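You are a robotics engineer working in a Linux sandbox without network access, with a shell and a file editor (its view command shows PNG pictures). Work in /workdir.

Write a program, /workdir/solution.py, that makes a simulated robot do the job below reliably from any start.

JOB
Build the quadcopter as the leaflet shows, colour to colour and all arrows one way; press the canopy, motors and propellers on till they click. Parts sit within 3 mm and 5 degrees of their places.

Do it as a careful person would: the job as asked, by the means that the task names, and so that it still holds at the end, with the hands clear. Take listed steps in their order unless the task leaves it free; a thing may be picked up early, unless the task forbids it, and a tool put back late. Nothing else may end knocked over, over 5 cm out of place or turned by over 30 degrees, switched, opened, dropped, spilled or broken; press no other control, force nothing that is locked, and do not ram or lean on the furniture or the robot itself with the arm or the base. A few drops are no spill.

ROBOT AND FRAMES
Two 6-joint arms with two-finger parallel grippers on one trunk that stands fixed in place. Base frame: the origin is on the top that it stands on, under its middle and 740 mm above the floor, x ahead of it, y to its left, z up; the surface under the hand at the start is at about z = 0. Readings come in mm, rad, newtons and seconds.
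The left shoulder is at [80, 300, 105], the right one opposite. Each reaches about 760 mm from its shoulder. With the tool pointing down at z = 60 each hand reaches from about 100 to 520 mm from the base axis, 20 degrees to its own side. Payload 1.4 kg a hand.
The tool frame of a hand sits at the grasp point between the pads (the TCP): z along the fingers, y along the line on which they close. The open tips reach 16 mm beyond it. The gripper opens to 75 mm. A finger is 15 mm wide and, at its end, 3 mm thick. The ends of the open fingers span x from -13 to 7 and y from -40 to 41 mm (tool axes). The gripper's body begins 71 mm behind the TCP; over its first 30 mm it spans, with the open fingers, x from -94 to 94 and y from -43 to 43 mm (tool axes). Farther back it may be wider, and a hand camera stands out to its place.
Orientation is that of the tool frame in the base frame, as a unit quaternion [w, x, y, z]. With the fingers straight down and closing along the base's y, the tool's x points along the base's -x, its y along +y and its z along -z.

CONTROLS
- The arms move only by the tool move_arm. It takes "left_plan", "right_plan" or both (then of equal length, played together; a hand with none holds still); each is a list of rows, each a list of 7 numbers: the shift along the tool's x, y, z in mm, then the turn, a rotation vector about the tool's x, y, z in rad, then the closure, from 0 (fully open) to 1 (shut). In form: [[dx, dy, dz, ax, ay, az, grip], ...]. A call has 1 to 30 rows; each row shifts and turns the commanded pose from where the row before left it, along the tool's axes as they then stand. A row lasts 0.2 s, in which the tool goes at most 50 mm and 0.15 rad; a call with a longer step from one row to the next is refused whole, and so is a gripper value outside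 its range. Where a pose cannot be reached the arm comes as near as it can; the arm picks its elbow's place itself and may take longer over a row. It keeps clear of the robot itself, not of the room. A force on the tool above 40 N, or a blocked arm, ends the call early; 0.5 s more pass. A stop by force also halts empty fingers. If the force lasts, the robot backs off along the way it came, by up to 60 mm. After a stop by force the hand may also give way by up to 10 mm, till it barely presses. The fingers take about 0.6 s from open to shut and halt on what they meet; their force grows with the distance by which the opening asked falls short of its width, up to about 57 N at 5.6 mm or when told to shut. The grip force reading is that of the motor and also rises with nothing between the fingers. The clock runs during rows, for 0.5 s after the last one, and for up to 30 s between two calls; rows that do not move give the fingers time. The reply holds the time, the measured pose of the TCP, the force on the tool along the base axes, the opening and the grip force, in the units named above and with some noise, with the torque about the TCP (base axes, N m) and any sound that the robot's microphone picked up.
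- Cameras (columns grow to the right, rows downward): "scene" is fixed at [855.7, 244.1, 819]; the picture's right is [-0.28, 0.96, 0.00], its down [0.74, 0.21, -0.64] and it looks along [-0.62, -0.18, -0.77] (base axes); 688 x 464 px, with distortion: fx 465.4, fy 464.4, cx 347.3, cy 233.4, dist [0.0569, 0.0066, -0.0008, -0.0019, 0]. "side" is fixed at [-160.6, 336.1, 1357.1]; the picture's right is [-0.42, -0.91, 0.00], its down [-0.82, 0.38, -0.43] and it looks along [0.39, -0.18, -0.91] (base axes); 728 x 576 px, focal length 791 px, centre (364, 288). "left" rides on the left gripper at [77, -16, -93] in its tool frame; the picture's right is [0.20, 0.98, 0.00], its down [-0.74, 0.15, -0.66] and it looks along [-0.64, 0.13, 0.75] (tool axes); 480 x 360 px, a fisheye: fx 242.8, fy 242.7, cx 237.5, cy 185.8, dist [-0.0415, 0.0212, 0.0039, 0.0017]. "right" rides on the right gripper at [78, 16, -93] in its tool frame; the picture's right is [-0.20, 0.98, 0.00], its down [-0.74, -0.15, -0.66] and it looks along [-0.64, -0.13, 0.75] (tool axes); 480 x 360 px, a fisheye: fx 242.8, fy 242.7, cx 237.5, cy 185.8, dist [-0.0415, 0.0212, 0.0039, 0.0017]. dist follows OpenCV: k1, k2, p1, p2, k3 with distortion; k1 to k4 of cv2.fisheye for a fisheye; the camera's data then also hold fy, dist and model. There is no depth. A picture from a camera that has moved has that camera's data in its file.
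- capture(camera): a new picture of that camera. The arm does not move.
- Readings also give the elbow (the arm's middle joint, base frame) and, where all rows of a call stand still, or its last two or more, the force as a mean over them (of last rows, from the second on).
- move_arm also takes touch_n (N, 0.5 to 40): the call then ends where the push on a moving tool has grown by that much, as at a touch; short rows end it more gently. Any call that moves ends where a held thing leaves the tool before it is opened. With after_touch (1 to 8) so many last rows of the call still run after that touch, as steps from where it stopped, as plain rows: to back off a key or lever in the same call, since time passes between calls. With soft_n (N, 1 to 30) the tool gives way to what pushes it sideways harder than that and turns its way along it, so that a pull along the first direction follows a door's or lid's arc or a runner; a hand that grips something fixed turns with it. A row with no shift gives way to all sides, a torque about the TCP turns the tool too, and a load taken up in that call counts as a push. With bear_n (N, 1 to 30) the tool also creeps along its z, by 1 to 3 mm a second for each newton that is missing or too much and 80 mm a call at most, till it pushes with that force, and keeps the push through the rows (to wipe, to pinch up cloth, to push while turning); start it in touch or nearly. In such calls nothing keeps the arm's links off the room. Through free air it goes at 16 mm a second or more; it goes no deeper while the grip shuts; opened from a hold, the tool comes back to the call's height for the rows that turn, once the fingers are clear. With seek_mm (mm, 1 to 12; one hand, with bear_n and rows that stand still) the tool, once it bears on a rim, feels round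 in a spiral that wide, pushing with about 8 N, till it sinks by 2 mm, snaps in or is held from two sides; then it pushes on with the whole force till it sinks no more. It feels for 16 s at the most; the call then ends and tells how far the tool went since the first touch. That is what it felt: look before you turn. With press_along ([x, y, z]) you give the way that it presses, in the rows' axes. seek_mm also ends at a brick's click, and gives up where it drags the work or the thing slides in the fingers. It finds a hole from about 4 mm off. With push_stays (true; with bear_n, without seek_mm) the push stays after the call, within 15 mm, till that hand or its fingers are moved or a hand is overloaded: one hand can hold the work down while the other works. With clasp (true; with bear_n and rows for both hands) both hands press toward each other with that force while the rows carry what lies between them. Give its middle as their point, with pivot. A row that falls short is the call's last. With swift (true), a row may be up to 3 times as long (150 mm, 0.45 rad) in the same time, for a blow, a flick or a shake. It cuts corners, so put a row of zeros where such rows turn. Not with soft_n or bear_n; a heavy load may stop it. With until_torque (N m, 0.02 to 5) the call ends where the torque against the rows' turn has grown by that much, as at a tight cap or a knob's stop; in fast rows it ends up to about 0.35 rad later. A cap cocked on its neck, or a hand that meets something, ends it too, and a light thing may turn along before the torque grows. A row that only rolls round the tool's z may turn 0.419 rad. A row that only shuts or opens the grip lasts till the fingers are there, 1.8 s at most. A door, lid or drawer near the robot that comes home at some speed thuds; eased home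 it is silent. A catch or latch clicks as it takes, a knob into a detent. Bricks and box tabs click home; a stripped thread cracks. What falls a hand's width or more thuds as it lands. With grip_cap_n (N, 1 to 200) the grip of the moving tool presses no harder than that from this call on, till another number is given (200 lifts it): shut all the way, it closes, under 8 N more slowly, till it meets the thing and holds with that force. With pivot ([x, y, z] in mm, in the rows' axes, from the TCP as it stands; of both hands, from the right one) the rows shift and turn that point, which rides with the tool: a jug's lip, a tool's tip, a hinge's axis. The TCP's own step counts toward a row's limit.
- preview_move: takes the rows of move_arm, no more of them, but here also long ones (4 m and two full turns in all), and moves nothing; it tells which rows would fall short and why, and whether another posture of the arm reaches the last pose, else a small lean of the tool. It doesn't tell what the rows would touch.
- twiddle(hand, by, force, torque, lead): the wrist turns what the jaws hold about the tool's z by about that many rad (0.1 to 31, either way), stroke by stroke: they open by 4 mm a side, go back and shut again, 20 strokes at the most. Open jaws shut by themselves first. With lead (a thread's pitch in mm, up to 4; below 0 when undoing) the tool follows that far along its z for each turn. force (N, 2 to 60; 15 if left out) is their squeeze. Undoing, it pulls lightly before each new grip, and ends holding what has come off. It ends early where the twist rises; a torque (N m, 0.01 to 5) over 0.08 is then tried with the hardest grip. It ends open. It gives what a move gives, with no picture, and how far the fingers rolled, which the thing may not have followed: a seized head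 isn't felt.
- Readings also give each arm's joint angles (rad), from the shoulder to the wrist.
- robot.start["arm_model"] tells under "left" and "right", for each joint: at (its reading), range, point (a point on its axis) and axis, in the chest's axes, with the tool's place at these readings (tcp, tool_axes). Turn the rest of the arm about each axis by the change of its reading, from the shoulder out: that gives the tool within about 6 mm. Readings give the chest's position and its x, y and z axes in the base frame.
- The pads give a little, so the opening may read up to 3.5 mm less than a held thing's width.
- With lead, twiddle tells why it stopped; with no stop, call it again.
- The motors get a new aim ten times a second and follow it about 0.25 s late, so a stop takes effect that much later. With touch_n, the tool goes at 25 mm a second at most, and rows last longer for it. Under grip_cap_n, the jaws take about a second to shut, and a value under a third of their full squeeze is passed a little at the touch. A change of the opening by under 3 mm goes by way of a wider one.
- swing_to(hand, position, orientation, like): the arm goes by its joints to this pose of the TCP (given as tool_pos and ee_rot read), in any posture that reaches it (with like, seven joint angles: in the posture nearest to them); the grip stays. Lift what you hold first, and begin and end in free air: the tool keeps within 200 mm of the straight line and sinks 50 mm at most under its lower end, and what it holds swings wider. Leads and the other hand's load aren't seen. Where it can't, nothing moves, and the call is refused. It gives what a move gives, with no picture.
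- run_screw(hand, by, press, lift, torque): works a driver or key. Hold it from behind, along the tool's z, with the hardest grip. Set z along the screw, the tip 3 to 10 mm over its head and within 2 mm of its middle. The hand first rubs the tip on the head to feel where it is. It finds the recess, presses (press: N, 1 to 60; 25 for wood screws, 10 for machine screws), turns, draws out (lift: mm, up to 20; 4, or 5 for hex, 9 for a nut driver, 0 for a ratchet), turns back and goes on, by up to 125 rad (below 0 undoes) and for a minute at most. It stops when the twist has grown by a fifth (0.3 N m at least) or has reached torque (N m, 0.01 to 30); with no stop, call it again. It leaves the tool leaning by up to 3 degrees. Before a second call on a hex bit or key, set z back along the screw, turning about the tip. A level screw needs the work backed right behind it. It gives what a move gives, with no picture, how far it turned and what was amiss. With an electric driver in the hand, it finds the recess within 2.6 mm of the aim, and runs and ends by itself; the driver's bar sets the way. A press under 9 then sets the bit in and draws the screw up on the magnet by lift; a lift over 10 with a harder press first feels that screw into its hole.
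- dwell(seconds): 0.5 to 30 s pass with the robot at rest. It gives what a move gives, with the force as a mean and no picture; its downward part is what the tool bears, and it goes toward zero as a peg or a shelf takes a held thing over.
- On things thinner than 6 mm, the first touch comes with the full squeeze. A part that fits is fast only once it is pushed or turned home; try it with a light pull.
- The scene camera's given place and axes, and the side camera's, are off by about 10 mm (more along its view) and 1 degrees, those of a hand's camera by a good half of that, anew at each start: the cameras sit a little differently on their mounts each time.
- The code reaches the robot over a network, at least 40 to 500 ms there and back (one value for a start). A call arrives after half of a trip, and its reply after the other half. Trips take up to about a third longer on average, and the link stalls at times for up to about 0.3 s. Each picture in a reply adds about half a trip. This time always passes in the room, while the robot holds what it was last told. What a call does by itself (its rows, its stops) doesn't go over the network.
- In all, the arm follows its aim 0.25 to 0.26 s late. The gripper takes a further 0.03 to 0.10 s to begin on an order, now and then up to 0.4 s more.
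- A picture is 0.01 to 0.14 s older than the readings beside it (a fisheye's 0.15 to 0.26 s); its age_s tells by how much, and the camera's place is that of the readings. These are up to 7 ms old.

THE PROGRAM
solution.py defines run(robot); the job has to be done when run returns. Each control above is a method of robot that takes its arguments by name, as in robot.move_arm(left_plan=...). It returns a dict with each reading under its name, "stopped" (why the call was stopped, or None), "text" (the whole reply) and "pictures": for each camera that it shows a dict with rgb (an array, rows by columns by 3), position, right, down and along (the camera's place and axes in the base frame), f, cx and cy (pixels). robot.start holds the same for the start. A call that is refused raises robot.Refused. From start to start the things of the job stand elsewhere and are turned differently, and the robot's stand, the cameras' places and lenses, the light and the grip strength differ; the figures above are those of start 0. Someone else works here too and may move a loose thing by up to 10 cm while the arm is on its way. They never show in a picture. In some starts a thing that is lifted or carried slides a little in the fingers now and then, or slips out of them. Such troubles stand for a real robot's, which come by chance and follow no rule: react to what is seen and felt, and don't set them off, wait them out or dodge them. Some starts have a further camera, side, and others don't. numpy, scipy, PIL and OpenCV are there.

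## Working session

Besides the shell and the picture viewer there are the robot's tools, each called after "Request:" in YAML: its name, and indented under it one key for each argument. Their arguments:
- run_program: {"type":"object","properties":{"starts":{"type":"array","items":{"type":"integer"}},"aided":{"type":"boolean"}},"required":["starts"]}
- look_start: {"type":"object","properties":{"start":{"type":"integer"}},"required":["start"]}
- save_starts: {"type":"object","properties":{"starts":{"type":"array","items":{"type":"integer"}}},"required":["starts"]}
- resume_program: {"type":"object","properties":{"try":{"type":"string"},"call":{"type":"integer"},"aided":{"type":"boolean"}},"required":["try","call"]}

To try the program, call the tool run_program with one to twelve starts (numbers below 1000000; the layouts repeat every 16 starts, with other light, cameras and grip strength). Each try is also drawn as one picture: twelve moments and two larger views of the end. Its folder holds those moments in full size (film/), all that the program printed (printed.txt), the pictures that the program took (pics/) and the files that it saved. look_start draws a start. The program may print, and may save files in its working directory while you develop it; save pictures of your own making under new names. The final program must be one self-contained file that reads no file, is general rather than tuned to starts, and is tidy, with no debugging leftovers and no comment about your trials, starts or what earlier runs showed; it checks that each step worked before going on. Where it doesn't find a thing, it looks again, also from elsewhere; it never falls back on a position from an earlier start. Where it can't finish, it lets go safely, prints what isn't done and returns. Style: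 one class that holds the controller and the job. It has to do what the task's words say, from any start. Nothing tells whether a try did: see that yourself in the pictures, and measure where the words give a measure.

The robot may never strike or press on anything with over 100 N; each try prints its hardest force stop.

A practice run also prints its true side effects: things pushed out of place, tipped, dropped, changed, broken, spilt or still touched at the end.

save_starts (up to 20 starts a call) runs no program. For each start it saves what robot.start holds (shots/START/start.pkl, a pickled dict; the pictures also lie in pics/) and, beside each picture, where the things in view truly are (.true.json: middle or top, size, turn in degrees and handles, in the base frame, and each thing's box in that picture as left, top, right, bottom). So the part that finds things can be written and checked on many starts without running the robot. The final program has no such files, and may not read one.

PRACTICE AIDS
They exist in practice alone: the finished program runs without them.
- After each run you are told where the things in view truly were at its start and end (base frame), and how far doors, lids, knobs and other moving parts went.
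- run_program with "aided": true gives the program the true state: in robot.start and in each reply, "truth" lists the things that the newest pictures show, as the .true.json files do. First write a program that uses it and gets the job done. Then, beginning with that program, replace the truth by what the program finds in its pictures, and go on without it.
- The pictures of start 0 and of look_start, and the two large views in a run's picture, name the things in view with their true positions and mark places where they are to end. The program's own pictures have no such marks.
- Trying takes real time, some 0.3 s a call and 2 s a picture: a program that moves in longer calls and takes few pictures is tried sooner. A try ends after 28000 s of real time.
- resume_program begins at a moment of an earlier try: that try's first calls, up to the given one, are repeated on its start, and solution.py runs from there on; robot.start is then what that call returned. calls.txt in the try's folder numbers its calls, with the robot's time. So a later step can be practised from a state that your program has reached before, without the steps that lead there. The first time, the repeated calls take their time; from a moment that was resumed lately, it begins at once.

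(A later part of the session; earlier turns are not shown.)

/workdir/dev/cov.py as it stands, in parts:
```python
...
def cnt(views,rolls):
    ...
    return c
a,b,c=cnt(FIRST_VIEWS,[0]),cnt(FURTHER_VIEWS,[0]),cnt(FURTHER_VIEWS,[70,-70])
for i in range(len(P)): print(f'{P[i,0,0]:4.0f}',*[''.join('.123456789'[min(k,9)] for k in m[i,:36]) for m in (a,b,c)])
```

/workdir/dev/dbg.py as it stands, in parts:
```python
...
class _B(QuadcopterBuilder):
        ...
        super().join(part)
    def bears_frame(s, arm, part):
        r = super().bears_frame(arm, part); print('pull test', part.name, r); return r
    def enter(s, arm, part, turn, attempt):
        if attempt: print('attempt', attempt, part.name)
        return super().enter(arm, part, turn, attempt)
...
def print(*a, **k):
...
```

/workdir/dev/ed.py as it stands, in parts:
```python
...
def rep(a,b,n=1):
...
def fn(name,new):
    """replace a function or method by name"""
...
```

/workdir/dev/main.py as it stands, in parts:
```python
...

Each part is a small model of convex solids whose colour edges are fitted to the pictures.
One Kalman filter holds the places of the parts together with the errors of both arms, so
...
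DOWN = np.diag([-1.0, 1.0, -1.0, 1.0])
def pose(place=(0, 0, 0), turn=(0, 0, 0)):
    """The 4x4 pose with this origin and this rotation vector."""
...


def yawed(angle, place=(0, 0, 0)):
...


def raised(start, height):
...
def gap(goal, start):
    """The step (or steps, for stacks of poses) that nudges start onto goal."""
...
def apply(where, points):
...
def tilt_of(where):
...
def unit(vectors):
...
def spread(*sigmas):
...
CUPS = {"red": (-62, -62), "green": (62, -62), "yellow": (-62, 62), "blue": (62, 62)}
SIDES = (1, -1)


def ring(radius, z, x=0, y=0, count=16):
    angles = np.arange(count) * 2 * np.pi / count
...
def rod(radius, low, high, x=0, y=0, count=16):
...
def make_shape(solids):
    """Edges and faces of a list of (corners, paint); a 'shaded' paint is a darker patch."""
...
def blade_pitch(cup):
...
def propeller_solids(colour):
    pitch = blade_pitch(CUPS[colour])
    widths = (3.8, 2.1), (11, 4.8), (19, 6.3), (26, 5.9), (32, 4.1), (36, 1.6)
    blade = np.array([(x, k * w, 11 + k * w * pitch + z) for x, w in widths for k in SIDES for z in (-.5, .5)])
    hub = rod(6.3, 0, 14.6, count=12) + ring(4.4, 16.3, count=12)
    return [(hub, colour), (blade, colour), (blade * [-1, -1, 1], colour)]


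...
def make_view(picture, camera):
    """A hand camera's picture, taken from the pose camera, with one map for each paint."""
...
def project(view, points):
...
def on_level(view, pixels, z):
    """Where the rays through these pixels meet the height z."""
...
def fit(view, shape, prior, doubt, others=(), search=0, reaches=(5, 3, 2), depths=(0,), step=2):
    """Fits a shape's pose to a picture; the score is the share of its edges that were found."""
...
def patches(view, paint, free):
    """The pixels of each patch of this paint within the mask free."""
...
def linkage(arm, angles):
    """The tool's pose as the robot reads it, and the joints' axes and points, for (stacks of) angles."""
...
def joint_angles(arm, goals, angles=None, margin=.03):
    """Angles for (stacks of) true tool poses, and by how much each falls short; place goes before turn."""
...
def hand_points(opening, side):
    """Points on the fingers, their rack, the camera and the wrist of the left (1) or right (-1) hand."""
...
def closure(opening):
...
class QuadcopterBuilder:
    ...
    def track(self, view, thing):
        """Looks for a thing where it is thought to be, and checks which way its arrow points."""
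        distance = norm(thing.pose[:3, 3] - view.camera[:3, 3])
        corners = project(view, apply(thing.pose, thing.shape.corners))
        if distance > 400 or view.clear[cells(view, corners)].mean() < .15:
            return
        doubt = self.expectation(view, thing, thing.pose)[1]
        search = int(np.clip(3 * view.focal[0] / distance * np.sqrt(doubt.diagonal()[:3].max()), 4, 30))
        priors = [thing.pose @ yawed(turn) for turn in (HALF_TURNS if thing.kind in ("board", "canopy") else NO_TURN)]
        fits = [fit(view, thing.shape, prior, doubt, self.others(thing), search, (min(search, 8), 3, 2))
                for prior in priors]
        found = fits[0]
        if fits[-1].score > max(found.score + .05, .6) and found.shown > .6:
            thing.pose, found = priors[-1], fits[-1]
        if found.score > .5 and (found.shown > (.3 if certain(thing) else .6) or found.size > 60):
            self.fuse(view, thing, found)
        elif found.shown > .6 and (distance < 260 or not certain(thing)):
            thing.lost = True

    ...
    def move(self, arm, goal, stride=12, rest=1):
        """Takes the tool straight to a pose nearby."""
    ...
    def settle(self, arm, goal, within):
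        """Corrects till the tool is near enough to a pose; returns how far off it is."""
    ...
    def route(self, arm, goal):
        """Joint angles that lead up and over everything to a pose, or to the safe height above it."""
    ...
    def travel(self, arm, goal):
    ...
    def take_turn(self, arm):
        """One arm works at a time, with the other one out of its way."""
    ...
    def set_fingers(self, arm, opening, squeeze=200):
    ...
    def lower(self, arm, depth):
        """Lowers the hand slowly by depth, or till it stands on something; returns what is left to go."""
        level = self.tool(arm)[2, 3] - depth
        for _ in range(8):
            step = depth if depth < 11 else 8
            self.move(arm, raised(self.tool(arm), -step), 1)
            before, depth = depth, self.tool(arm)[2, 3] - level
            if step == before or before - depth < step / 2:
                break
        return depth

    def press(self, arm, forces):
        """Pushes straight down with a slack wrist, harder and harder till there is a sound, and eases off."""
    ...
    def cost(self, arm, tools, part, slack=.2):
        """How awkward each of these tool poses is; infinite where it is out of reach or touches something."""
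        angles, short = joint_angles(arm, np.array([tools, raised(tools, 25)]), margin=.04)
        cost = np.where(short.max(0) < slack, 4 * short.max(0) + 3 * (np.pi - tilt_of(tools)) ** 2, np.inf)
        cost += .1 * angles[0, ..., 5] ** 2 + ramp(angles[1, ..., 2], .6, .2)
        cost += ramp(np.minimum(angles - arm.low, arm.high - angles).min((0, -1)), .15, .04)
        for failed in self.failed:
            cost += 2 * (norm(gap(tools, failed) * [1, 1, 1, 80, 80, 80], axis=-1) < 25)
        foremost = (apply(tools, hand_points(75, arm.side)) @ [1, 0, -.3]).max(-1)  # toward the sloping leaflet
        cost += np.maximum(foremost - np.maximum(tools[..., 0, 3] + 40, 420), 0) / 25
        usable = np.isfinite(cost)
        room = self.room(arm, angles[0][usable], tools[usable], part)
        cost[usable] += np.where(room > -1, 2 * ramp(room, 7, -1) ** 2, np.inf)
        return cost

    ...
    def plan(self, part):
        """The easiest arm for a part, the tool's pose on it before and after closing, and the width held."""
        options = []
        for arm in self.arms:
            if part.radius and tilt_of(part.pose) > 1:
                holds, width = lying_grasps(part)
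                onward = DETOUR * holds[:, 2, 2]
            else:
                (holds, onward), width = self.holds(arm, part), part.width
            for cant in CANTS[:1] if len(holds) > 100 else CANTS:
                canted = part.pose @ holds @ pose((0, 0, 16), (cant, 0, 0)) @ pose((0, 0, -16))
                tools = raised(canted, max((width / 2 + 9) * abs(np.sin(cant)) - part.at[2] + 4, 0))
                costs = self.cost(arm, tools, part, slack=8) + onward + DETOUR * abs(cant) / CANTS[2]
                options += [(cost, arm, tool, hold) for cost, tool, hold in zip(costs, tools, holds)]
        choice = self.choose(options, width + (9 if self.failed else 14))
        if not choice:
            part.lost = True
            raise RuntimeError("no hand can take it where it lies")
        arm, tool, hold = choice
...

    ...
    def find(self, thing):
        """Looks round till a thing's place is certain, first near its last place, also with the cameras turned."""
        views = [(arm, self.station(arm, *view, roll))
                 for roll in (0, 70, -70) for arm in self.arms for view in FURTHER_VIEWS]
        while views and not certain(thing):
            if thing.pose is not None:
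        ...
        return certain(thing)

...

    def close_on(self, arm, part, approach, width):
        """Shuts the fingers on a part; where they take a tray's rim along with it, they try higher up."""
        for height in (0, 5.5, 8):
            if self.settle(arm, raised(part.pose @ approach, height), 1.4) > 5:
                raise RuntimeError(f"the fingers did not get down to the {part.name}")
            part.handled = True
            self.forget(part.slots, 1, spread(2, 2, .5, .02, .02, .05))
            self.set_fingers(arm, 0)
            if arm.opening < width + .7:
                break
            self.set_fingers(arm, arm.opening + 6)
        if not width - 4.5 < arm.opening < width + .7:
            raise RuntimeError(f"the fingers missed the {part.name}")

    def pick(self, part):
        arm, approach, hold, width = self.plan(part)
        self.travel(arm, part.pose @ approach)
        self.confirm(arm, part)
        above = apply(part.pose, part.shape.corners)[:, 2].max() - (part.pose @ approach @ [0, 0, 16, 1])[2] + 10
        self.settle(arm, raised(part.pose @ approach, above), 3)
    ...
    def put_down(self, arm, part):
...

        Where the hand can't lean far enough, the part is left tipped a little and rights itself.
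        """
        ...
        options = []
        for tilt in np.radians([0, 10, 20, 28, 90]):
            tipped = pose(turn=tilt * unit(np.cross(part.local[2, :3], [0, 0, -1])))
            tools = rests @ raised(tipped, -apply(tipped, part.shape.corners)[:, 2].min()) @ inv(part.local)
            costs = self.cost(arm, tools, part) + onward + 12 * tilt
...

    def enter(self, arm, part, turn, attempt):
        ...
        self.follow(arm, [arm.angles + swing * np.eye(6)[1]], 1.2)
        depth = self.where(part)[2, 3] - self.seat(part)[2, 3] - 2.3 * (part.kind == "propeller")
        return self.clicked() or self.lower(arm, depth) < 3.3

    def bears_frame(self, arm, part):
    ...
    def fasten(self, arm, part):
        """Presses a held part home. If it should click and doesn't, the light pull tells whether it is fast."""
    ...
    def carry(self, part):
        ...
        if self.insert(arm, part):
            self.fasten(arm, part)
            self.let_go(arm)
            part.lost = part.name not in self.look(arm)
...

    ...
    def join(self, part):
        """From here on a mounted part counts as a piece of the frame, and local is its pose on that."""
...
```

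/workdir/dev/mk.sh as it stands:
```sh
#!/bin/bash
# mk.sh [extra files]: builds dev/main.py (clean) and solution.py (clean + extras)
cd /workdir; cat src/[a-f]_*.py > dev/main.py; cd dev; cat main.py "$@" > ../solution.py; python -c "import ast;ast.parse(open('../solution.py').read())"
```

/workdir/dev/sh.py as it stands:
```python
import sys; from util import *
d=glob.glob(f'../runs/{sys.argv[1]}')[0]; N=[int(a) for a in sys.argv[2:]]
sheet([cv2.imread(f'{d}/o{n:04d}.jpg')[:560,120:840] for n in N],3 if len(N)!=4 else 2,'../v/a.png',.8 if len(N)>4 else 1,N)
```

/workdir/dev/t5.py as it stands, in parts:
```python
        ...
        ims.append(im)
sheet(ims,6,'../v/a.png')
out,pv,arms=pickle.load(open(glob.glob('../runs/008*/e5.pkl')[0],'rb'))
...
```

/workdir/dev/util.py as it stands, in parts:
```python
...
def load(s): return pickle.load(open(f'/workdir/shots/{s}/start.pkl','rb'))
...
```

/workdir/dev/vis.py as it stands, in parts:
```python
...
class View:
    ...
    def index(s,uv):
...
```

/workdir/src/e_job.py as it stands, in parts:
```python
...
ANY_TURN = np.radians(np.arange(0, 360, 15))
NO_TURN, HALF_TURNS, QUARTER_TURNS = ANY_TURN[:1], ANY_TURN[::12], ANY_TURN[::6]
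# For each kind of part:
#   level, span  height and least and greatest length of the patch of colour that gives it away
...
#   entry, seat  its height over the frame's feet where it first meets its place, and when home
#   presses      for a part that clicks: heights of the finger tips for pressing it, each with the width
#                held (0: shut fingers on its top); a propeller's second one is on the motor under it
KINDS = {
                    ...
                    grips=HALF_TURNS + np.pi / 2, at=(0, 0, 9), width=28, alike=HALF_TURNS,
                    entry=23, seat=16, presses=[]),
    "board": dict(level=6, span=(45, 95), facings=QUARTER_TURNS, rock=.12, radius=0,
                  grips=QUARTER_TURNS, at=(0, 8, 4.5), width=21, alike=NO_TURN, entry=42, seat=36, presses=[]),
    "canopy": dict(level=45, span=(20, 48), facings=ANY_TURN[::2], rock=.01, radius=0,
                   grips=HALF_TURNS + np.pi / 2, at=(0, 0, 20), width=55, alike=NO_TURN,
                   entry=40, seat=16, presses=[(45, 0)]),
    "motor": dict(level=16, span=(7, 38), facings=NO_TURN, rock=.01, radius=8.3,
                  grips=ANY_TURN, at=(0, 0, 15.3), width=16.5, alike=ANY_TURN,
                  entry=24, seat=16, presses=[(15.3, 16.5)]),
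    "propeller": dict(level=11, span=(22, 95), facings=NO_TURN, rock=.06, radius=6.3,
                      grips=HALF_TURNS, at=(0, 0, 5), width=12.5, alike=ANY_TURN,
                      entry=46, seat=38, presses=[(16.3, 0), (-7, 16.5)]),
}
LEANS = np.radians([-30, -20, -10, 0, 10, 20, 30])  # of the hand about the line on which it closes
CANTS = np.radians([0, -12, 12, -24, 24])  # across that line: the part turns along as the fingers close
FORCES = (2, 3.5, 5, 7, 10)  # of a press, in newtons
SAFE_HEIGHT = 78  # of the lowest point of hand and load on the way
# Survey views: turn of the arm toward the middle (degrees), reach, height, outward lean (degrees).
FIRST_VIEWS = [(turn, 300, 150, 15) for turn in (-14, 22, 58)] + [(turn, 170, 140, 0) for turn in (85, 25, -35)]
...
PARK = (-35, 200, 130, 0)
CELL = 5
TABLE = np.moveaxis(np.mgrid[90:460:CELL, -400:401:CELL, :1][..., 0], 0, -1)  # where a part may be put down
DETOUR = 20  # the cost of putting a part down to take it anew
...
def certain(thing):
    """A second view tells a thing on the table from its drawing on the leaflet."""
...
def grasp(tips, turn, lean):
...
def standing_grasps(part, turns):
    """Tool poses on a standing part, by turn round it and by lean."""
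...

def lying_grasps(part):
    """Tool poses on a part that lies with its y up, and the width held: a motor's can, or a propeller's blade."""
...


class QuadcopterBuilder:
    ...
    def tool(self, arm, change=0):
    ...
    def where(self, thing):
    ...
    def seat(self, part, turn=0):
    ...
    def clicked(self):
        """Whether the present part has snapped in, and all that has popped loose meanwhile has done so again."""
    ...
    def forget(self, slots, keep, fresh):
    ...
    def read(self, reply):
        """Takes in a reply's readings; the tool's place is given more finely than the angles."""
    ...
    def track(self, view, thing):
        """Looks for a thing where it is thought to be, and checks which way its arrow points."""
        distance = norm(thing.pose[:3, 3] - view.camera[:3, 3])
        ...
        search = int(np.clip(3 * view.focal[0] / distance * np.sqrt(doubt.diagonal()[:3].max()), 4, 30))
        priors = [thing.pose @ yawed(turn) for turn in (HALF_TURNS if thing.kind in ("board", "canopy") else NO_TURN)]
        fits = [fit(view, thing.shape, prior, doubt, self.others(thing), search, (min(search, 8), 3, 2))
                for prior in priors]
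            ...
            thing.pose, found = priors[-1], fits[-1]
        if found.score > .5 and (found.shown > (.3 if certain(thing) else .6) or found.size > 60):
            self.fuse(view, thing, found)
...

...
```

```bash
cd /workdir/dev; f(){ ./lg 024_start$1 $2 $3 140 | grep -v "line_up\|local"; echo; }; f 43 126 150; f 28 158 182; f 17 130 152; f 30 162 180
```

```text
126 l enter>settle [222.7 96.4 81.5] w 54.1 F [1 0 2] rel [0.5 -0.9 28.6] tilt 0.1 yaw 0.2
127 l enter>confirm LOOK fr92 ca82 rmo81 ymo74 bmo73 rpr?11 ypr95 bpr87
 TRUE [0.1 -2. ] [45.0, 90.0] tilt 0 yaw 0.0
130 l enter [221. 96.3 72.4] w 54.1 F [-2 2 -1] rel [1.2 2. 19.6] tilt 2.2 yaw -0.1
131 l enter>lower [220.8 96.3 64.4] w 54.1 F [-1 1 3] rel [1.4 2.4 11.7] tilt 2.6 yaw -0.2
132 l enter>lower [220.6 96.7 57. ] w 54.1 F [1 2 2] rel [1.8 2.5 4.3] tilt 2.5 yaw -0.1
133 l enter>lower [220.4 96.5 54.5] w 54.1 F [1 -1 5] rel [1.6 2.8 1.8] tilt 2.6 yaw -0.2
134 l fasten>press [220.9 97.2 54.4] w 54.1 F [0 0 5] rel [2.3 2.3 1.7] tilt 2.6 yaw 0.0
135 l fasten>press [220.4 96.7 54.2] w 54.1 F [0 0 4] rel [1.8 2.7 1.5] tilt 2.6 yaw -0.2
136 l fasten>press [220.3 96.5 54. ] w 54.1 F [-1 2 6] rel [1.6 2.8 1.3] tilt 2.6 yaw -0.3
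137 l fasten>press [221.6 97.4 53.6] w 54.1 F [0 0 9] rel [2.5 1.5 0.8] tilt 2.6 yaw -0.0
138 l fasten>press [222.3 97.2 53.4] w 54.1 F [0 1 12] rel [2.3 0.8 0.6] tilt 2.4 yaw 0.1
139 l fasten>press [222.1 96.2 54.3] w 54.1 F [-1 2 -1] rel [1.1 0.9 1.5] tilt 2.3 yaw 0.0
140 l fasten>bears_frame [223.4 95.1 60. ] w 54.1 F [2 -3 -1] rel [0.1 -0.5 7.3] tilt 2.2 yaw -0.1
142 l fasten>bears_frame [221.8 95.9 54.7] w 54.1 F [2 -1 2] rel [1. 1.2 2. ] tilt 2.3 yaw -0.2
!! pull test canopy False
144 l fasten>press [222.2 96.1 54.1] w 54.1 F [-1 0 3] rel [1.1 0.8 1.4] tilt 2.3 yaw -0.0
145 l fasten>press [222.2 95.9 53.8] w 54.1 F [0 -1 5] rel [0.9 0.8 1.1] tilt 2.2 yaw -0.1
146 l fasten>press [221.8 95.5 53.6] w 54.1 F [0 1 6] rel [0.5 1.1 0.9] tilt 2.2 yaw -0.3
147 l fasten>press [222.6 96.2 53.4] w 54.1 F [-1 0 9] rel [1.2 0.3 0.7] tilt 2.2 yaw -0.1
148 l fasten>press [223. 96.1 53. ] w 54.1 F [1 -1 11] rel [1.1 -0.1 0.3] tilt 2.2 yaw -0.0
149 l fasten>press [222.6 95.6 54.3] w 54.1 F [-1 2 1] rel [0.4 0.3 1.6] tilt 2.1 yaw -0.1
150 l let_go>set_fingers [221.9 95.4 54.3] w 66.3 F [-3 2 0] 

160 r enter [343. 54. 76.7] w 54.3 F [0 0 2] rel [-0.7 -1. 22.7] tilt 0.8 yaw -0.2
161 r enter>lower [342.1 53.9 66.2] w 54.3 F [3 4 0] rel [-1.2 -0. 12.2] tilt 1.2 yaw -0.1
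162 r enter>lower [342.2 53.5 58.1] w 54.3 F [6 8 3] rel [-1.6 -0.2 4.1] tilt 1.3 yaw -0.2
163 r enter>lower [342.1 53.1 55.1] w 54.3 F [1 2 2] rel [-2.1 -0.1 1. ] tilt 1.4 yaw -0.2
164 r fasten>press [341.7 53.1 54.8] w 54.3 F [-4 -6 1] rel [-2.3 0.4 0.8] tilt 1.7 yaw -0.1
165 r fasten>press [341.3 53.6 54.6] w 54.3 F [0 2 5] rel [-2. 0.8 0.6] tilt 1.7 yaw -0.0
166 r fasten>press [341.2 53.8 54.3] w 54.3 F [1 0 8] rel [-1.8 0.9 0.3] tilt 1.7 yaw -0.0
167 r fasten>press [342.6 53.1 54.1] w 54.3 F [-4 -5 6] rel [-2.3 -0.4 0.1] tilt 1.9 yaw -0.2
168 r fasten>press [341.6 54. 53.6] w 54.3 F [1 1 13] rel [-1.6 0.6 -0.4] tilt 1.7 yaw 0.0
169 r fasten>press [341.6 54.5 55.4] w 54.3 F [7 6 2] rel [-0.9 0.7 1.4] tilt 1.5 yaw -0.0
170 r fasten>bears_frame [343.1 55.2 65.4] w 54.3 F [-5 -6 -2] rel [0.3 -0.8 11.4] tilt 1.2 yaw -0.1
172 r fasten>bears_frame [342.7 53.4 55. ] w 54.3 F [5 6 3] rel [-1.8 -0.6 1. ] tilt 1.6 yaw -0.2
!! pull test canopy False
174 r fasten>press [343.1 53.2 54.7] w 54.3 F [-5 -4 2] rel [-1.8 -1.1 0.7] tilt 1.4 yaw -0.2
175 r fasten>press [342.8 53.3 54.5] w 54.3 F [-1 0 4] rel [-1.8 -0.8 0.5] tilt 1.4 yaw -0.2
176 r fasten>press [342. 53.9 54. ] w 54.3 F [-1 -1 7] rel [-1.4 0.2 -0. ] tilt 1.5 yaw -0.0
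177 r fasten>press [343.2 53. 53.6] w 54.3 F [-2 -2 8] rel [-2.1 -1.2 -0.4] tilt 1.5 yaw -0.2
178 r fasten>press [342.8 53.7 53.2] w 54.3 F [-2 -1 10] rel [-1.5 -0.8 -0.8] tilt 1.5 yaw -0.1
179 r fasten>press [343.9 53.3 55.5] w 54.3 F [-2 -1 0] rel [-1.4 -1.8 1.5] tilt 1.3 yaw -0.3
180 r let_go>set_fingers [343.2 53.7 55.4] w 66.1 F [1 1 0] 
181 r let_go>draw_off [342.8 54.5 79.8] w 66.1 F [-3 -5 -1] 
182 r let_go>draw_off>rise [344.1 53.7 96.7] w 66.1 F [-6 -6 -3] 

131 r enter [173. -15.6 72.8] w 54.2 F [0 -2 0] rel [-1.4 0.4 21. ] tilt 1.4 yaw 0.1
132 r enter>lower [172.2 -16.2 64.7] w 54.2 F [0 0 3] rel [-2.3 1.2 12.9] tilt 1.6 yaw 0.1
133 r enter>lower [171.8 -17.2 56.5] w 54.2 F [0 0 2] rel [-3.4 1.5 4.6] tilt 1.8 yaw 0.2
134 r enter>lower [171.2 -16.4 53.5] w 54.2 F [0 2 3] rel [-2.5 2.1 1.6] tilt 1.4 yaw 0.2
135 r fasten>press [171.7 -16.9 53.3] w 54.2 F [0 -2 2] rel [-2.9 1.6 1.5] tilt 1.5 yaw 0.1
136 r fasten>press [171.9 -16.9 53. ] w 54.2 F [-1 -2 5] rel [-2.9 1.4 1.2] tilt 1.5 yaw 0.1
137 r fasten>press [170.8 -16. 53. ] w 54.2 F [1 0 8] rel [-2.1 2.7 1.1] tilt 1.4 yaw 0.3
138 r fasten>press [170.6 -16. 52.8] w 54.2 F [0 -1 9] rel [-2.1 3. 0.9] tilt 1.4 yaw 0.3
139 r fasten>press [171.2 -16.3 52.1] w 54.2 F [0 0 11] rel [-2.3 2.5 0.3] tilt 1.6 yaw 0.1
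140 r fasten>press [172.2 -15.9 53.1] w 54.2 F [0 2 2] rel [-1.7 1.4 1.3] tilt 1.3 yaw 0.1
141 r fasten>bears_frame [172.5 -15.5 57.4] w 54.2 F [1 2 -1] rel [-1.2 1.2 5.6] tilt 1.2 yaw 0.1
143 r fasten>bears_frame [172. -16.5 53.4] w 54.2 F [0 -1 1] rel [-2.3 1.6 1.5] tilt 1.3 yaw 0.1
!! pull test canopy False
145 r fasten>press [171. -16.3 52.9] w 54.2 F [-1 -2 4] rel [-2.3 2.6 1.1] tilt 1.4 yaw 0.3
146 r fasten>press [171.3 -16.4 52.8] w 54.2 F [0 1 6] rel [-2.3 2.4 1. ] tilt 1.4 yaw 0.2
147 r fasten>press [171. -16.3 52.6] w 54.2 F [1 1 8] rel [-2.3 2.7 0.8] tilt 1.4 yaw 0.3
148 r fasten>press [171.2 -16.5 52.3] w 54.2 F [1 -2 8] rel [-2.4 2.6 0.5] tilt 1.5 yaw 0.2
149 r fasten>press [170.2 -16. 51.8] w 54.2 F [0 0 12] rel [-2.1 3.7 0. ] tilt 1.6 yaw 0.3
150 r fasten>press [171.3 -15.6 53. ] w 54.2 F [1 0 1] rel [-1.4 2.6 1.2] tilt 1.4 yaw 0.2
151 r let_go>set_fingers [171.5 -15.6 53. ] w 66.3 F [0 -1 0] 
152 r let_go>draw_off [174. -16.1 75.2] w 66.3 F [0 1 -3] 

162 l enter>confirm LOOK fr87 rmo63 gmo75 bmo79 rpr77 gpr94
 TRUE [0.9 2.1] [28.0, 60.0] tilt 5 yaw 327.0
164 l enter [384.8 13.7 50.3] w 15.3 F [-1 1 0] rel [-0.3 0.2 5.9] tilt 0.7 yaw -165.5
165 l enter>lower [383.6 13.8 46. ] w 15.3 F [1 -1 2] rel [0.9 0. 1.7] tilt 0.9 yaw -165.6
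166 l fasten>press [383.6 13.7 44. ] w 15.3 F [2 -3 4] rel [0.9 0.1 -0.3] tilt 0.9 yaw -165.7
167 l fasten>press [383.1 13.6 43.6] w 15.3 F [3 -3 7] rel [1.5 0.2 -0.7] tilt 0.9 yaw -165.7
168 l fasten>press [383.6 14.4 43.1] w 15.3 F [-2 3 6] rel [1. -0.7 -1.2] tilt 1.0 yaw -165.5
169 l fasten>press [383. 13.8 42.7] w 15.3 F [4 -5 12] rel [1.7 -0. -1.6] tilt 1.0 yaw -165.6
170 l fasten>press [381.7 12.7 42. ] w 15.3 F [0 0 12] rel [3. 1. -2.4] tilt 1.1 yaw -165.9
171 l fasten>press [383.7 14.7 44.7] w 15.3 F [-1 1 0] rel [0.8 -1. 0.4] tilt 1.0 yaw -165.6
172 l fasten>bears_frame [383.6 14.7 48. ] w 15.3 F [0 0 -2] rel [0.9 -1. 3.7] tilt 1.1 yaw -165.6
174 l fasten>bears_frame [383.9 15.2 44.9] w 15.3 F [3 -3 2] rel [0.5 -1.5 0.6] tilt 1.1 yaw -165.6
!! pull test red motor False
176 l fasten>press [383.5 14.4 43.8] w 15.3 F [0 -1 5] rel [0.9 -0.7 -0.5] tilt 1.1 yaw -165.7
177 l fasten>press [382.6 13.5 43.4] w 15.3 F [2 -1 6] rel [1.9 0.2 -0.9] tilt 1.0 yaw -165.8
178 l fasten>press [382.5 13.8 43. ] w 15.3 F [-2 2 6] rel [2. -0.1 -1.4] tilt 1.0 yaw -165.7
179 l fasten>press [382.6 13.9 42.7] w 15.3 F [1 -1 10] rel [1.9 -0.2 -1.7] tilt 1.0 yaw -165.7
180 l fasten>press [381.5 12.4 42.1] w 15.3 F [1 0 12] rel [3.1 1.2 -2.2] tilt 1.0 yaw -165.8
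```

```bash
cd /workdir/dev; f(){ ./lg 024_start$1 $2 $3 120 | grep -v "line_up\|recover\|travel"; echo; }; f 17 452 510; f 26 380 412 | grep "PICK\|close_on\|local" ; python sh.py 024_start17 459 474 488 2>/dev/null
```

```text
453 r find>look_from LOOK bpr70
454 r pick>plan>choose>set_fingers [333.7 -281.3 150.1] w 26.4 F [-4 0 -2] 
== PICK blue propeller right [320.5 -360.8 0.2] tilt 4.2 lean 0 0 q [-0.1 0.1 2.1 0.8 1.5 -0.9]
458 r pick>confirm LOOK bpr89
459 r pick>settle [318.2 -362.3 41.6] w 26.4 F [0 1 2] 
460 r pick>confirm LOOK bpr80
461 r pick>close_on>settle [317.7 -361.3 27.7] w 26.4 F [-1 2 8] 
462 r pick>close_on>settle [317.6 -361.7 27.7] w 26.4 F [-1 0 8] 
463 r pick>close_on>settle [317.6 -361.5 27.5] w 26.4 F [-1 1 8] 
464 r pick>close_on>settle [317.6 -361.4 27.3] w 26.4 F [-1 1 11] 
!! blue propeller: the fingers did not get down to the blue propeller
468 r pick>plan>choose>set_fingers [318.6 -361.6 97.7] w 21.4 F [1 0 -1] 
== PICK blue propeller right [320.3 -360.8 0.3] tilt 4.5 lean 10 10 q [-0.6 -0.1 2.4 0.7 1.3 1.8]
472 r pick>confirm LOOK bpr96
473 r pick>settle [314.3 -361.8 38.8] w 21.4 F [0 0 3] 
474 r pick>settle [316.8 -363.6 42.7] w 21.4 F [0 0 -2] 
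475 r pick>confirm LOOK bpr80
476 r pick>close_on>settle [315. -363.3 27. ] w 21.4 F [-2 0 11] 
477 r pick>close_on>settle [315.2 -362.9 26.7] w 21.7 F [-6 -1 12] 
478 r pick>close_on>settle [315.3 -362.9 26.9] w 21.4 F [-4 -1 11] 
479 r pick>close_on>settle [315.2 -362.5 26.6] w 21.4 F [-5 -2 11] 
!! blue propeller: the fingers did not get down to the blue propeller
== PICK blue propeller right [320.3 -360.8 0.3] tilt 4.4 lean 20 20 q [0. 0.3 1.9 1. 1.8 -0.7]
486 r pick>confirm LOOK bpr91
487 r pick>settle [321.5 -358.8 37.7] w 21.4 F [4 0 1] 
488 r pick>settle [324.1 -358.1 41.3] w 21.4 F [-1 0 -3] 
489 r pick>confirm LOOK bpr83
490 r pick>close_on>settle [324. -358.2 28.3] w 21.4 F [2 0 8] 
491 r pick>close_on>settle [324.1 -357.8 28.3] w 21.4 F [2 1 9] 
492 r pick>close_on>settle [323.5 -358.8 28.3] w 21.4 F [2 1 8] 
493 r pick>close_on>settle [324. -358.3 28.1] w 21.4 F [1 1 8] 
!! blue propeller: the fingers did not get down to the blue propeller
== PICK blue propeller right [320.2 -360.7 0.5] tilt 4.4 lean 20 20 q [-0.4 -0.1 2.3 0.7 1.2 -1.1]
500 r pick>confirm LOOK bpr83
501 r pick>settle [314.3 -364.5 35.7] w 21.4 F [-1 0 1] 
502 r pick>settle [316.6 -364.6 43.2] w 21.4 F [2 1 -1] 
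503 r pick>confirm LOOK bpr88
504 r pick>close_on>settle [313.6 -364. 25.8] w 21.7 F [-1 0 10] 
505 r pick>close_on>settle [313.7 -363.8 25.7] w 21.7 F [-1 0 10] 
506 r pick>close_on>settle [313.4 -364.3 25.9] w 21.7 F [-1 0 11] 
507 r pick>close_on>settle [313.3 -365.1 25.6] w 21.7 F [-2 1 12] 
508 r pick>close_on>set_fingers [314.8 -365.9 23.7] w 11.8 F [1 0 10] 
509 r pick>rise [315.6 -363.7 101.9] w 11.8 F [-1 1 -3] 
510 r pick LOOK bpr87
 local [3.4 0.3 24.4] [1. -0.2 6.7]

== PICK yellow propeller left [352.3 279.8 3.9] tilt 0.2 lean 0 0 q [0.1 0.3 1.9 1. 1.5 0.1]
393 l pick>close_on>settle [353. 280.6 25.8] w 26.0 F [-1 0 2] 
394 l pick>close_on>settle [352.4 280.8 25.1] w 26.0 F [4 0 0] 
395 l pick>close_on>set_fingers [352.3 282. 24.8] w 14.4 F [5 -1 -1] 
396 l pick>close_on>set_fingers [352.2 281.7 24.8] w 20.4 F [1 0 -1] 
397 l pick>close_on>settle [352.1 280.5 29.7] w 20.4 F [0 2 -3] 
398 l pick>close_on>set_fingers [352.3 280.4 30.1] w 12.0 F [-2 1 1] 
 local [-0.8 -0. 25.8] [0.3 0.4 6.4]
 local [-0.8 -0.1 25.6] [0.4 0.1 6.6]
 local [-0.8 -0.1 25.6] [0.4 0.1 6.6]
```

```bash
cd /workdir/dev; ./mk.sh dbg.py; cat > t1.py <<'E'
import pickle,sys,main as M
from main import *
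np.set_printoptions(precision=1,suppress=True,linewidth=200)
def solids(colour,t,hole):
    pitch = blade_pitch(CUPS[colour])
    widths = (3.8, 2.1), (11, 4.8), (19, 6.3), (26, 5.9), (32, 4.1), (36, 1.6)
    blade = np.array([(x, k * w, 11 + k * w * pitch + z) for x, w in widths for k in SIDES for z in (-t,t)])
    hub = rod(6.3, 0, 14.6, count=12) + ring(4.4, 16.3, count=12)
    return make_shape([(hub, colour), (blade, colour), (blade * [-1, -1, 1], colour)]+([(rod(hole,-.05,0,count=8),'shaded '+colour)] if hole else []))
def views(run,ns):
    st,log=pickle.load(open(f'/workdir/runs/{run}/log.pkl','rb'))
    for n in ns:
        k,kw,r=log[n-1]; v=make_view(r['pictures'][kw['camera']],kw['cam']); yield n,v
FL=pose((0,0,16.3),(np.pi,0,0)); LY=pose((0,0,6.3),(np.pi/2,0,0))@pose((0,0,-11)); crops=[]
for run,ns,col,at in (('021_start27',(319,323,326),'red',(343,22)),('024_start43',(311,313,328,335,342,344,354),'red',None),('024_start38',(352,),'yellow',(81,425)),('024_start17',(458,460,472,475),'blue',(320,-361)),('024_start23',(389,391),'yellow',(132,215))):
    for n,v in views(run,ns):
        a=at or ((141,375) if n<320 else (359,-1))
        c=[cv2.minAreaRect(on_level(v,p,9)[:,:2].astype(np.float32)) for p in patches(v,col,v.clear) if len(p)>40]
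        m,s,ang=min(c,key=lambda c:norm(np.subtract(c[0],a))); ang=np.radians(ang+90*(s[1]>s[0])); out=[]
        for t,hole in ((.5,0),(.2,0),(.2,2.2)):
            sh=solids(col,t,hole); o=[]
            for G in (pose(),FL,LY,yawed(np.pi)@LY):
                f=fit(v,sh,yawed(ang,(*m,0))@G,spread(20,20,2.5,.08,.08,.3),(),14,(8,5,3,2)); o.append(f'{f.score*100:3.0f}')
            out.append(' '.join(o))
        print(run,n,' | '.join(out))
        x,y=project(v,np.array([*m,8.])).astype(int); crops.append(cv2.resize(np.pad(v.rgb,((60,60),(60,60),(0,0)))[y:y+120,x:x+120,::-1].astype(np.uint8),None,fx=3,fy=3,interpolation=cv2.INTER_CUBIC))
cv2.imwrite('../v/a.png',np.hstack([crops[i] for i in (0,1,2,10,12)]))
E
OMP_NUM_THREADS=1 python t1.py
```

```text
021_start27 319  61  73  43  49 |  63  76  43  50 |  63  77  43  50
021_start27 323  85  98  20  20 |  84  98  29  29 |  84  95  27  29
021_start27 326  81  96  24  13 |  82  98  23  15 |  82  88  25  15
024_start43 311  33  17  30  68 |  33  20  57  73 |  33  23  57  73
024_start43 313  18  11  55  72 |  35  10  54  77 |  35  19  54  71
024_start43 328  40  33  77  52 |  38  34  70  53 |  38  25  72  53
024_start43 335  36  37  99  78 |  33  37  98  77 |  33  36  92  77
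024_start43 342  29  27  71  31 |  30  26  75  51 |  30  23  75  51
024_start43 344  16  18  61  37 |  18  19  60  40 |  18  21  60  40
024_start43 354  32  24  42  25 |  26  23  36  25 |  26  19  36  25
024_start38 352  93  89  26  31 |  93  88  28  33 |  93  80  28  33
024_start17 458  89  85  31  29 |  89  82  31  30 |  89  75  31  30
024_start17 460  81  72  17  30 |  81  71  28  34 |  81  63  29  34
024_start17 472  96  87  21  18 |  96  86  30  25 |  96  79  30  27
024_start17 475  86  75  21  22 |  85  73  24  26 |  85  66  24  26
024_start23 389  95  91  29  25 |  96  91  37  32 |  96  82  37  34
024_start23 391  94  81  30  30 |  95  80  32  26 |  95  73  32  26
```

View /workdir/v/a.png

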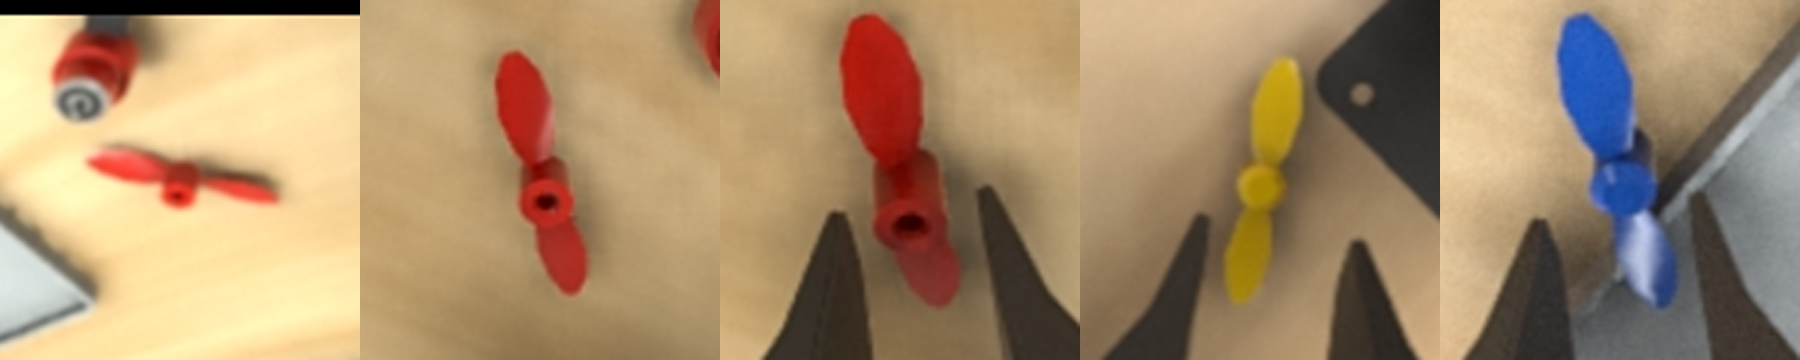

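```bash
cd /workdir/dev; grep -o "pick>confirm LOOK.*rpr?[0-9]*" ../runs/024_start43/dbg.txt | grep -o "rpr.*" | tr '\n' ' '; cat > p2.py <<'E'
from ed import *
import re
# views
s=open('/workdir/src/e_job.py').read(); a=s.index('# Survey views'); b=s.index('CELL = 5')
open('/workdir/src/e_job.py','w').write(s[:a]+'''# Stations of a hand: the arm's turn toward the middle, reach, height, outward lean and outward roll (degrees).
# The arms don't swing outward, where other people's things stand; a rolled hand looks that way instead.
FIRST_VIEWS = [(-6, 300, 150, 15, 25), (22, 300, 150, 15, 0), (58, 300, 150, 15, 0), (85, 170, 140, 0, 0),
               (50, 170, 140, 0, -45), (20, 170, 140, 0, 0), (0, 170, 140, 0, 70)]
FURTHER_VIEWS = [(turn, *station, roll) for roll in (0, 80, -80) for station, turns in (
    ((320, 170, 32), (-4, 20, 44)), ((260, 150, 8), (66, 36, 4)), ((160, 140, 0), (0, 35, 70))) for turn in turns]
PARK = (-10, 190, 130, 0, 0)
'''+s[b:])
fn('station','''
    def station(self, arm, turn, reach, height, lean, roll):
        turn, lean, roll = np.radians([-arm.side * turn, lean, -arm.side * roll])
        return yawed(turn, (*arm.points[0, :2], height)) @ pose((reach, 0, 0), (0, -lean, 0)) @ DOWN @ yawed(roll)
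''')
rep('''        views = [(arm, self.station(arm, *view, roll))
                 for roll in (0, 70, -70) for arm in self.arms for view in FURTHER_VIEWS]
''','''        views = [(arm, self.station(arm, *view)) for arm in self.arms for view in FURTHER_VIEWS]
''')
rep("first near its last place, also with the cameras turned.","first near its last place.")
rep('''        foremost = (apply(tools, hand_points(75, arm.side)) @ [1, 0, -.3]).max(-1)  # toward the sloping leaflet
        cost += np.maximum(foremost - np.maximum(tools[..., 0, 3] + 40, 420), 0) / 25
''','''        for outward in ([1, 0, -.3], [0, arm.side, 0]):  # toward the sloping leaflet, and the next workplace
            outmost = (apply(tools, hand_points(75, arm.side)) @ outward).max(-1)
            cost += np.maximum(outmost - np.maximum(tools[..., :3, 3] @ outward + 50, 420), 0) / 25
''')
# margins
fn('choose','''
    def is_clear(self, arm, tool, margin):
        """Whether the robot gets to a pose without meeting itself, and on by a margin toward its foot and its mast."""
        corners = np.array([arm.aim, *self.route(arm, tool), joint_angles(arm, tool)[0]])
        path = linkage(arm, np.linspace(corners[:-1], corners[1:], 4, axis=1).reshape(-1, 6))[0]
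        nearer = [pose((*margin * unit(foot - tool[:2, 3]), -3)) @ path[-1] for foot in (arm.points[0, :2], 0)]
        path = np.array([*path, *nearer])
        rows = [[*row, arm.grip] for row in gap(inv(path[:-1]) @ path[1:], pose()).tolist()]
        return "would meet" not in self.robot.preview_move(**{arm.name + "_plan": rows})["text"]

    def choose(self, options, opening=75):
        """The cheapest (cost, arm, tool pose, ...) that is clear, less its cost; empty fingers take the opening."""
        options = [(cost + extra, margin, *more) for cost, *more in options if cost < np.inf
                   for extra, margin in ((0, 10), (6, 3))]
        for _, margin, arm, tool, *more in sorted(options, key=lambda option: option[0])[:100]:
            self.take_turn(arm)
            if not arm.load and arm.grip != closure(opening):
                self.set_fingers(arm, opening)
            if self.is_clear(arm, tool, margin):
                return arm, tool, *more
        return None
''')
# shifted and flipped grasps
fn('lying_grasps','''
def fallen_grasps(part):
    """Tool poses on a fallen part, and the width held; one on its side has its y up."""
    y_up = pose(turn=(-np.pi / 2, 0, 0))
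    if part.kind == "motor":
        return y_up @ [grasp((0, -10, -3), side * np.pi / 2, side * lean) for side in SIDES for lean in (0, .6)], 16.5
    if tilt_of(part.pose) > 2.4:
        return FLIP @ [grasp((0, 0, 7), turn, 0) for turn in HALF_TURNS], part.width
    blades = [pose((side * BLADE, 0, 11), (side * blade_pitch(part.place), 0, 0)) @ y_up for side in SIDES]
    return np.array([blade @ grasp((0, 0, -3), turn, lean) for blade in blades for turn in HALF_TURNS for lean in LEANS]), 2
''')
rep("lying_grasps(part)","fallen_grasps(part)")
rep('''SIDES = (1, -1)
''','''SIDES = (1, -1)
BLADE = 19  # how far out a propeller's blade is as wide as its hub
FLIP = pose((0, 0, 16.3), (np.pi, 0, 0))  # a propeller on its head
''')
rep("for z in (-.5, .5)])","for z in (-.25, .25)])")
fn('holds','''
    def holds(self, arm, part, shift=0):
        """The tool's poses on a standing part, and what each costs at the seat or for the detour that it needs."""
        cost = self.cost(arm, self.seat(part) @ standing_grasps(part, ANY_TURN if part.radius else part.grips), part)
        if len(part.alike) > 1:
            cost = np.tile(cost.min(0), len(part.grips))
        return standing_grasps(part, part.grips).reshape(-1, 4, 4), np.minimum(cost.ravel(), DETOUR)
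'''.replace(', shift=0',''))
rep('''                (holds, onward), width = self.holds(arm, part), part.width
''','''                (holds, onward), width = self.holds(arm, part), part.width
                if part.kind == "propeller":
                    holds = np.vstack([pose((x, 0, 0)) @ holds for x in (0, BLADE, -BLADE)])
                    onward = np.r_[onward, onward + 4, onward + 4]
''')
rep('''        """Looks for a thing where it is thought to be, and checks which way its arrow points."""''',
'''        """Looks for a thing where it is thought to be, and checks which way round or up it is."""''')
rep('''        priors = [thing.pose @ yawed(turn) for turn in (HALF_TURNS if thing.kind in ("board", "canopy") else NO_TURN)]
''','''        on_side = abs(thing.pose[2, 2]) < .5
        priors = [thing.pose]
        if thing.kind in ("board", "canopy"):
            priors.append(thing.pose @ yawed(np.pi))
        elif thing.kind == "propeller" and distance < 220 and thing.pose[2, 3] < 25:
            priors.append(thing.pose @ FLIP @ yawed(np.pi * on_side))
''')
rep('''        if found.score > .5 and (found.shown > (.3 if certain(thing) else .6) or found.size > 60):''',
'''        score, shown = (.35 if on_side else .5, .3) if certain(thing) else (.5, .6)
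        if found.score > score and (found.shown > shown or found.size > 60):''')
# lower, fasten
rep("            if step == before or before - depth < step / 2:","            if depth < 3 or before - depth < step / 3:")
rep('''        depth = self.where(part)[2, 3] - self.seat(part)[2, 3] - 2.3 * (part.kind == "propeller")
        return self.clicked() or self.lower(arm, depth) < 3.3
''','''        proud = 2.3 * (part.kind == "propeller")
        if self.clicked():
            return True
        height = proud + self.lower(arm, self.where(part)[2, 3] - self.seat(part)[2, 3] - proud)
        return height < min(part.entry - part.seat, 8) - 2.4
''')
fn('bears_frame','')
fn('fasten','')
rep('''            self.fasten(arm, part)
''','''            self.press(arm, part.forces)
''')
rep('''entry=23, seat=16, presses=[]''','''entry=23, seat=16, forces=FORCES[:1], presses=[]''')
rep('''alike=NO_TURN, entry=42, seat=36, presses=[]''','''alike=NO_TURN,
                  entry=42, seat=36, forces=FORCES[:1], presses=[]''')
rep('''entry=40, seat=16, presses''','''entry=40, seat=16, forces=FORCES, presses''')
rep('''entry=24, seat=16, presses''','''entry=24, seat=16, forces=FORCES, presses''')
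rep('''entry=46, seat=38, presses''','''entry=46, seat=38, forces=(), presses''')
rep('''FORCES = (2, 3.5, 5, 7, 10)  # of a press, in newtons
''','')
rep('''# For each kind of part:''','''FORCES = (2, 3.5, 5, 7, 10)  # of a press, in newtons
# For each kind of part:''')
rep('''#   presses      for a part that clicks: heights of the finger tips for pressing it, each with the width
''','''#   forces       with which it is pressed while still in the hand
#   presses      for a part that has yet to click: heights of the finger tips on it, each with the width
''')
fn('close_on','''
    def close_on(self, arm, part, approach, width):
        """Shuts the fingers on a part. They narrow where they land on a tray's rim, and go higher where they pinch it."""
        part.handled = True
        for height in (0, 5.5, 8):
            goal = raised(part.pose @ approach, height)
            if self.settle(arm, goal, 1.4) > 3:
                self.move(arm, raised(self.tool(arm), 1))
                self.set_fingers(arm, width + 3)
                if self.settle(arm, goal, 2) > 7:
                    raise RuntimeError(f"the fingers did not get down to the {part.name}")
            self.forget(part.slots, 1, spread(2, 2, .5, .02, .02, .05))
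            self.set_fingers(arm, 0)
            if arm.opening < width + .7:
                break
            self.set_fingers(arm, arm.opening + 6)
        if not width - 4.5 < arm.opening < width + .7:
            raise RuntimeError(f"the fingers missed the {part.name}")
''')
E
python p2.py; python - <<'E'
s=open('dbg.py').read(); a=s.index('    def bears_frame'); b=s.index('    def enter'); open('dbg.py','w').write(s[:a]+s[b:])
s=open('cov.py').read().replace('*v,r)','*v)').replace("a,b,c=cnt(FIRST_VIEWS,[0]),cnt(FURTHER_VIEWS,[0]),cnt(FURTHER_VIEWS,[70,-70])","a,b=cnt(FIRST_VIEWS,[0]),cnt(FURTHER_VIEWS,[0]); cnt([PARK],[0])").replace('(a,b,c)','(a,b)').replace("                view=","                H=apply(t,hand_points(75,arm.side)); e=(H@[0,arm.side,0]).max(),(H@[1,0,-.3]).max()\n                if e[0]>410 or e[1]>400: print(arm.name,v,int(e[0]),int(e[1]))\n                view=").replace('range(len(P))','range(0,len(P)-2)')
open('cov.py','w').write(s)
E
./mk.sh dbg.py; OMP_NUM_THREADS=1 python cov.py
```

```text
rpr?38 rpr?46 rpr?29 rpr?48 rpr?44 rpr?39 rpr?49 rpr?40 rpr?48 rpr?50 rpr?34 rpr?54 rpr?60 rpr?48 left (-6, 300, 150, 15, 25) 414 365
right (-6, 300, 150, 15, 25) 414 365
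left (-4, 320, 170, 32, 80) 420 368
left (-4, 320, 170, 32, -80) 413 368
right (-4, 320, 170, 32, 80) 420 368
right (-4, 320, 170, 32, -80) 413 368
 -40 .................1221222222211222112 .............33555665432223434444333
 -20 ...............111222222223331111133 ...........1235666778754333434545655
   0 .............111112222222233331..333 ...........1356667788884434545677655
  20 ............1111112222122333221.1223 ..........11456667999997545556797755
  40 ...........1111111222212233332222233 ...........2456669999997567657798877
  60 ..........11111111222112333334344444 ......111.12456669999999878999988789
  80 .........111111111122122334334465443 ....11111121446799999999989999999999
 100 .........111111111133222443334566533 ....11111113357899999999999999999999
 120 ........1111111111123333443446687644 ....11111112367999999999999999999999
 140 .......11112222221222333444445687654 ....11111113578999999999999999999999
 160 ......111111222221222333444455688545 ....11122335557899999999999999999999
 180 ......122223222223322333444444575445 ....11123355559999999999999999999999
 200 .....1233333332233433333445544575445 ....11244565569999999999999999999999
 220 ....11233333332233333333555555686675 .....2245555699999999999999999999999
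 240 ....11133333333234433334444576676775 .....2235556799999999999999999999999
 260 ....11133333333234433433455565545565 .....2234566899999999999999999999999
 280 ....11123333344444445654466555544555 .....1234776899999999999999999999999
 300 ....11113334433455566654444555444465 .....2234556799999999999999999999999
 320 ....11112343334345455544333454444454 ...112234457789999999999999999999999
 340 ....11112233333445555554333344444444 ...111234446999999999999999999999999
 360 .....1111223343445565554333323444433 ...111233446999999999999999999999999
 380 .....1111222333345566655432222324222 ....11144459999999999999999999999999
 400 .........122333345566654322222223222 ....11134579999999999999999999999999
 420 .........113333344444444422121111122 .....1123578788999999999999999999999
 440 ........1111333333333333222..11..1.1 .....1113366789999999999999987988789
 460 .......111111233333333332221.......1 ......112345578899999987877774433467
 480 ........11111122333333332221.......1 .......12444577789998866655531121235
 500 ..........1111..22112222221......... ........13444566667876665442221.1221
 520 ...........111..111111111........... ........2234445556665666421111...121
 540 ................1111111............. ........11123445444433232111........
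 560 .................................... .........1111221113322211...........
 580 .................................... ...............11121................
```

```bash
cd /workdir/dev; cat > p3.py <<'E'
from ed import *
rep('''            thing.pose, found = priors[-1], fits[-1]
''','''            thing.pose, found = priors[-1], fits[-1]
            self.forget(thing.slots, 1, spread(3, 3, 3, .05, .05, .05))
''')
rep('''        for tilt in np.radians([0, 10, 20, 28, 90]):
            tipped = pose(turn=tilt * unit(np.cross(part.local[2, :3], [0, 0, -1])))
''','''        axis = unit(np.array([1e-6 - part.local[2, 1], part.local[2, 0] * (part.kind != "propeller"), 0]))
        for tilt in np.radians([0, 10, 20, 28, 90, 120, 125, 180]):
            tipped = pose(turn=tilt * axis)
''')
rep('''the part is left tipped a little and rights itself.''','''the part is left tipped and falls onto its foot, or else its side.''')
E
python p3.py; cat > e10.py <<'E'


class _B3(_B):
    """practice: lets each part fall once, to try the recovery"""
    def pick(s, part):
        super().pick(part)
        arm = part.holder; s.done = getattr(s, 'done', set())
        if part.name not in s.done and tilt_of(part.local) > 2.4:
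            s.done.add(part.name); rng = np.random.default_rng(_S.n)
            s.travel(arm, s.station(arm, rng.uniform(5, 20), rng.uniform(200, 260), 100, rng.uniform(0, 25), rng.uniform(-90, 90)))
            arm.load = None; s.set_fingers(arm, arm.opening + 6); s.set_fingers(arm, 0); arm.load = part
            raise RuntimeError('LET FALL')
_B = _B3
E
./mk.sh dbg.py; export OMP_NUM_THREADS=1; (python mock.py 0 1 2 3 4 5 6 7 > m1.txt &  python mock.py 8 9 10 11 12 13 14 15 > m2.txt; wait); cat m1.txt m2.txt | sed 's/.The quadcopter is built..//'
```

```text
0 11s 376 bbo:l10 gmo:r30 ymo:l10 gpr:l10 ypr:l10 bpr:r20  {'mast': (26, 't')}
1 8s 377 bba:l10 cca:r10 ypr:l10 bpr:r10  {'mast': (26, 't')}
2 8s 403 bba:l10 bbo:l10 DOWN[150  99]t0 cca:l10 rmo:l10 ymo:l10 rpr:l10 ypr:l20 bpr:r20  {'mast': (26, 't')}
3 8s 372 cca:l20 bmo:l10 ypr:l20  {'mast': (21, 'bmom'), 'leaf': (-7, 't')}
4 8s 376 bba:l10 bbo:l10 cca:r10 rpr:r10 gpr:r10  {'mast': (26, 't')}
5 7s 377 rmo:l10 bmo:l20 ypr:l20 bpr:l10  {'mast': (26, 't'), 'leaf': (61, 't')}
6 6s 367 bbo:l10 cca:l20 ymo:l10 rpr:l10 bpr:l10  {'mast': (26, 't'), 'leaf': (-4, 'rprm')}
7 6s 382 bba:l20 cca:r10 rmo:l10 bmo:r10 rpr:l10 bpr:r10  {'mast': (26, 't'), 'leaf': (28, 'bprm')}
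8 11s 384 bbo:r10 cca:r10 gmo:r10 bmo:r10 ypr:l10  {'mast': (26, 't')}
9 6s 372 cca:l10 rmo:l10 gmo:l10 gpr:r20 ypr:l10 bpr:r20  {'mast': (26, 't')}
10 6s 383 bbo:l10 cca:r10 rpr:l10 gpr:r20 ypr:l10 bpr:r10  {'mast': (25, 't'), 'leaf': (56, 'bbom')}
11 11s 397 bbo:l10 cca:l10 gmo:r10 rpr:l73 DOWN[405   0]t20 rpr:r10 ypr:l10 bpr:r10  {'mast': (19, 'gmom')}
12 8s 383 bbo:l10 cca:r10 rmo:l10 gmo:r20 bmo:r20 rpr:l10 gpr:l10 bpr:r10  {'mast': (25, 't')}
13 8s 409 bba:l30 DOWN[224  45]t0 bbo:l10 ymo:l10 ypr:l20  {'mast': (26, 't'), 'leaf': (23, 'yprm')}
14 7s 379 bba:l10 bbo:r10 ymo:l20 bmo:r10 rpr:l10 ypr:l20  {'mast': (26, 't')}
15 8s 393 bba:r10 bbo:r10 DOWN[225  19]t0 rmo:l30 ymo:r20 bmo:r10 gpr:r10 ypr:l30  {'mast': (26, 't')}
```

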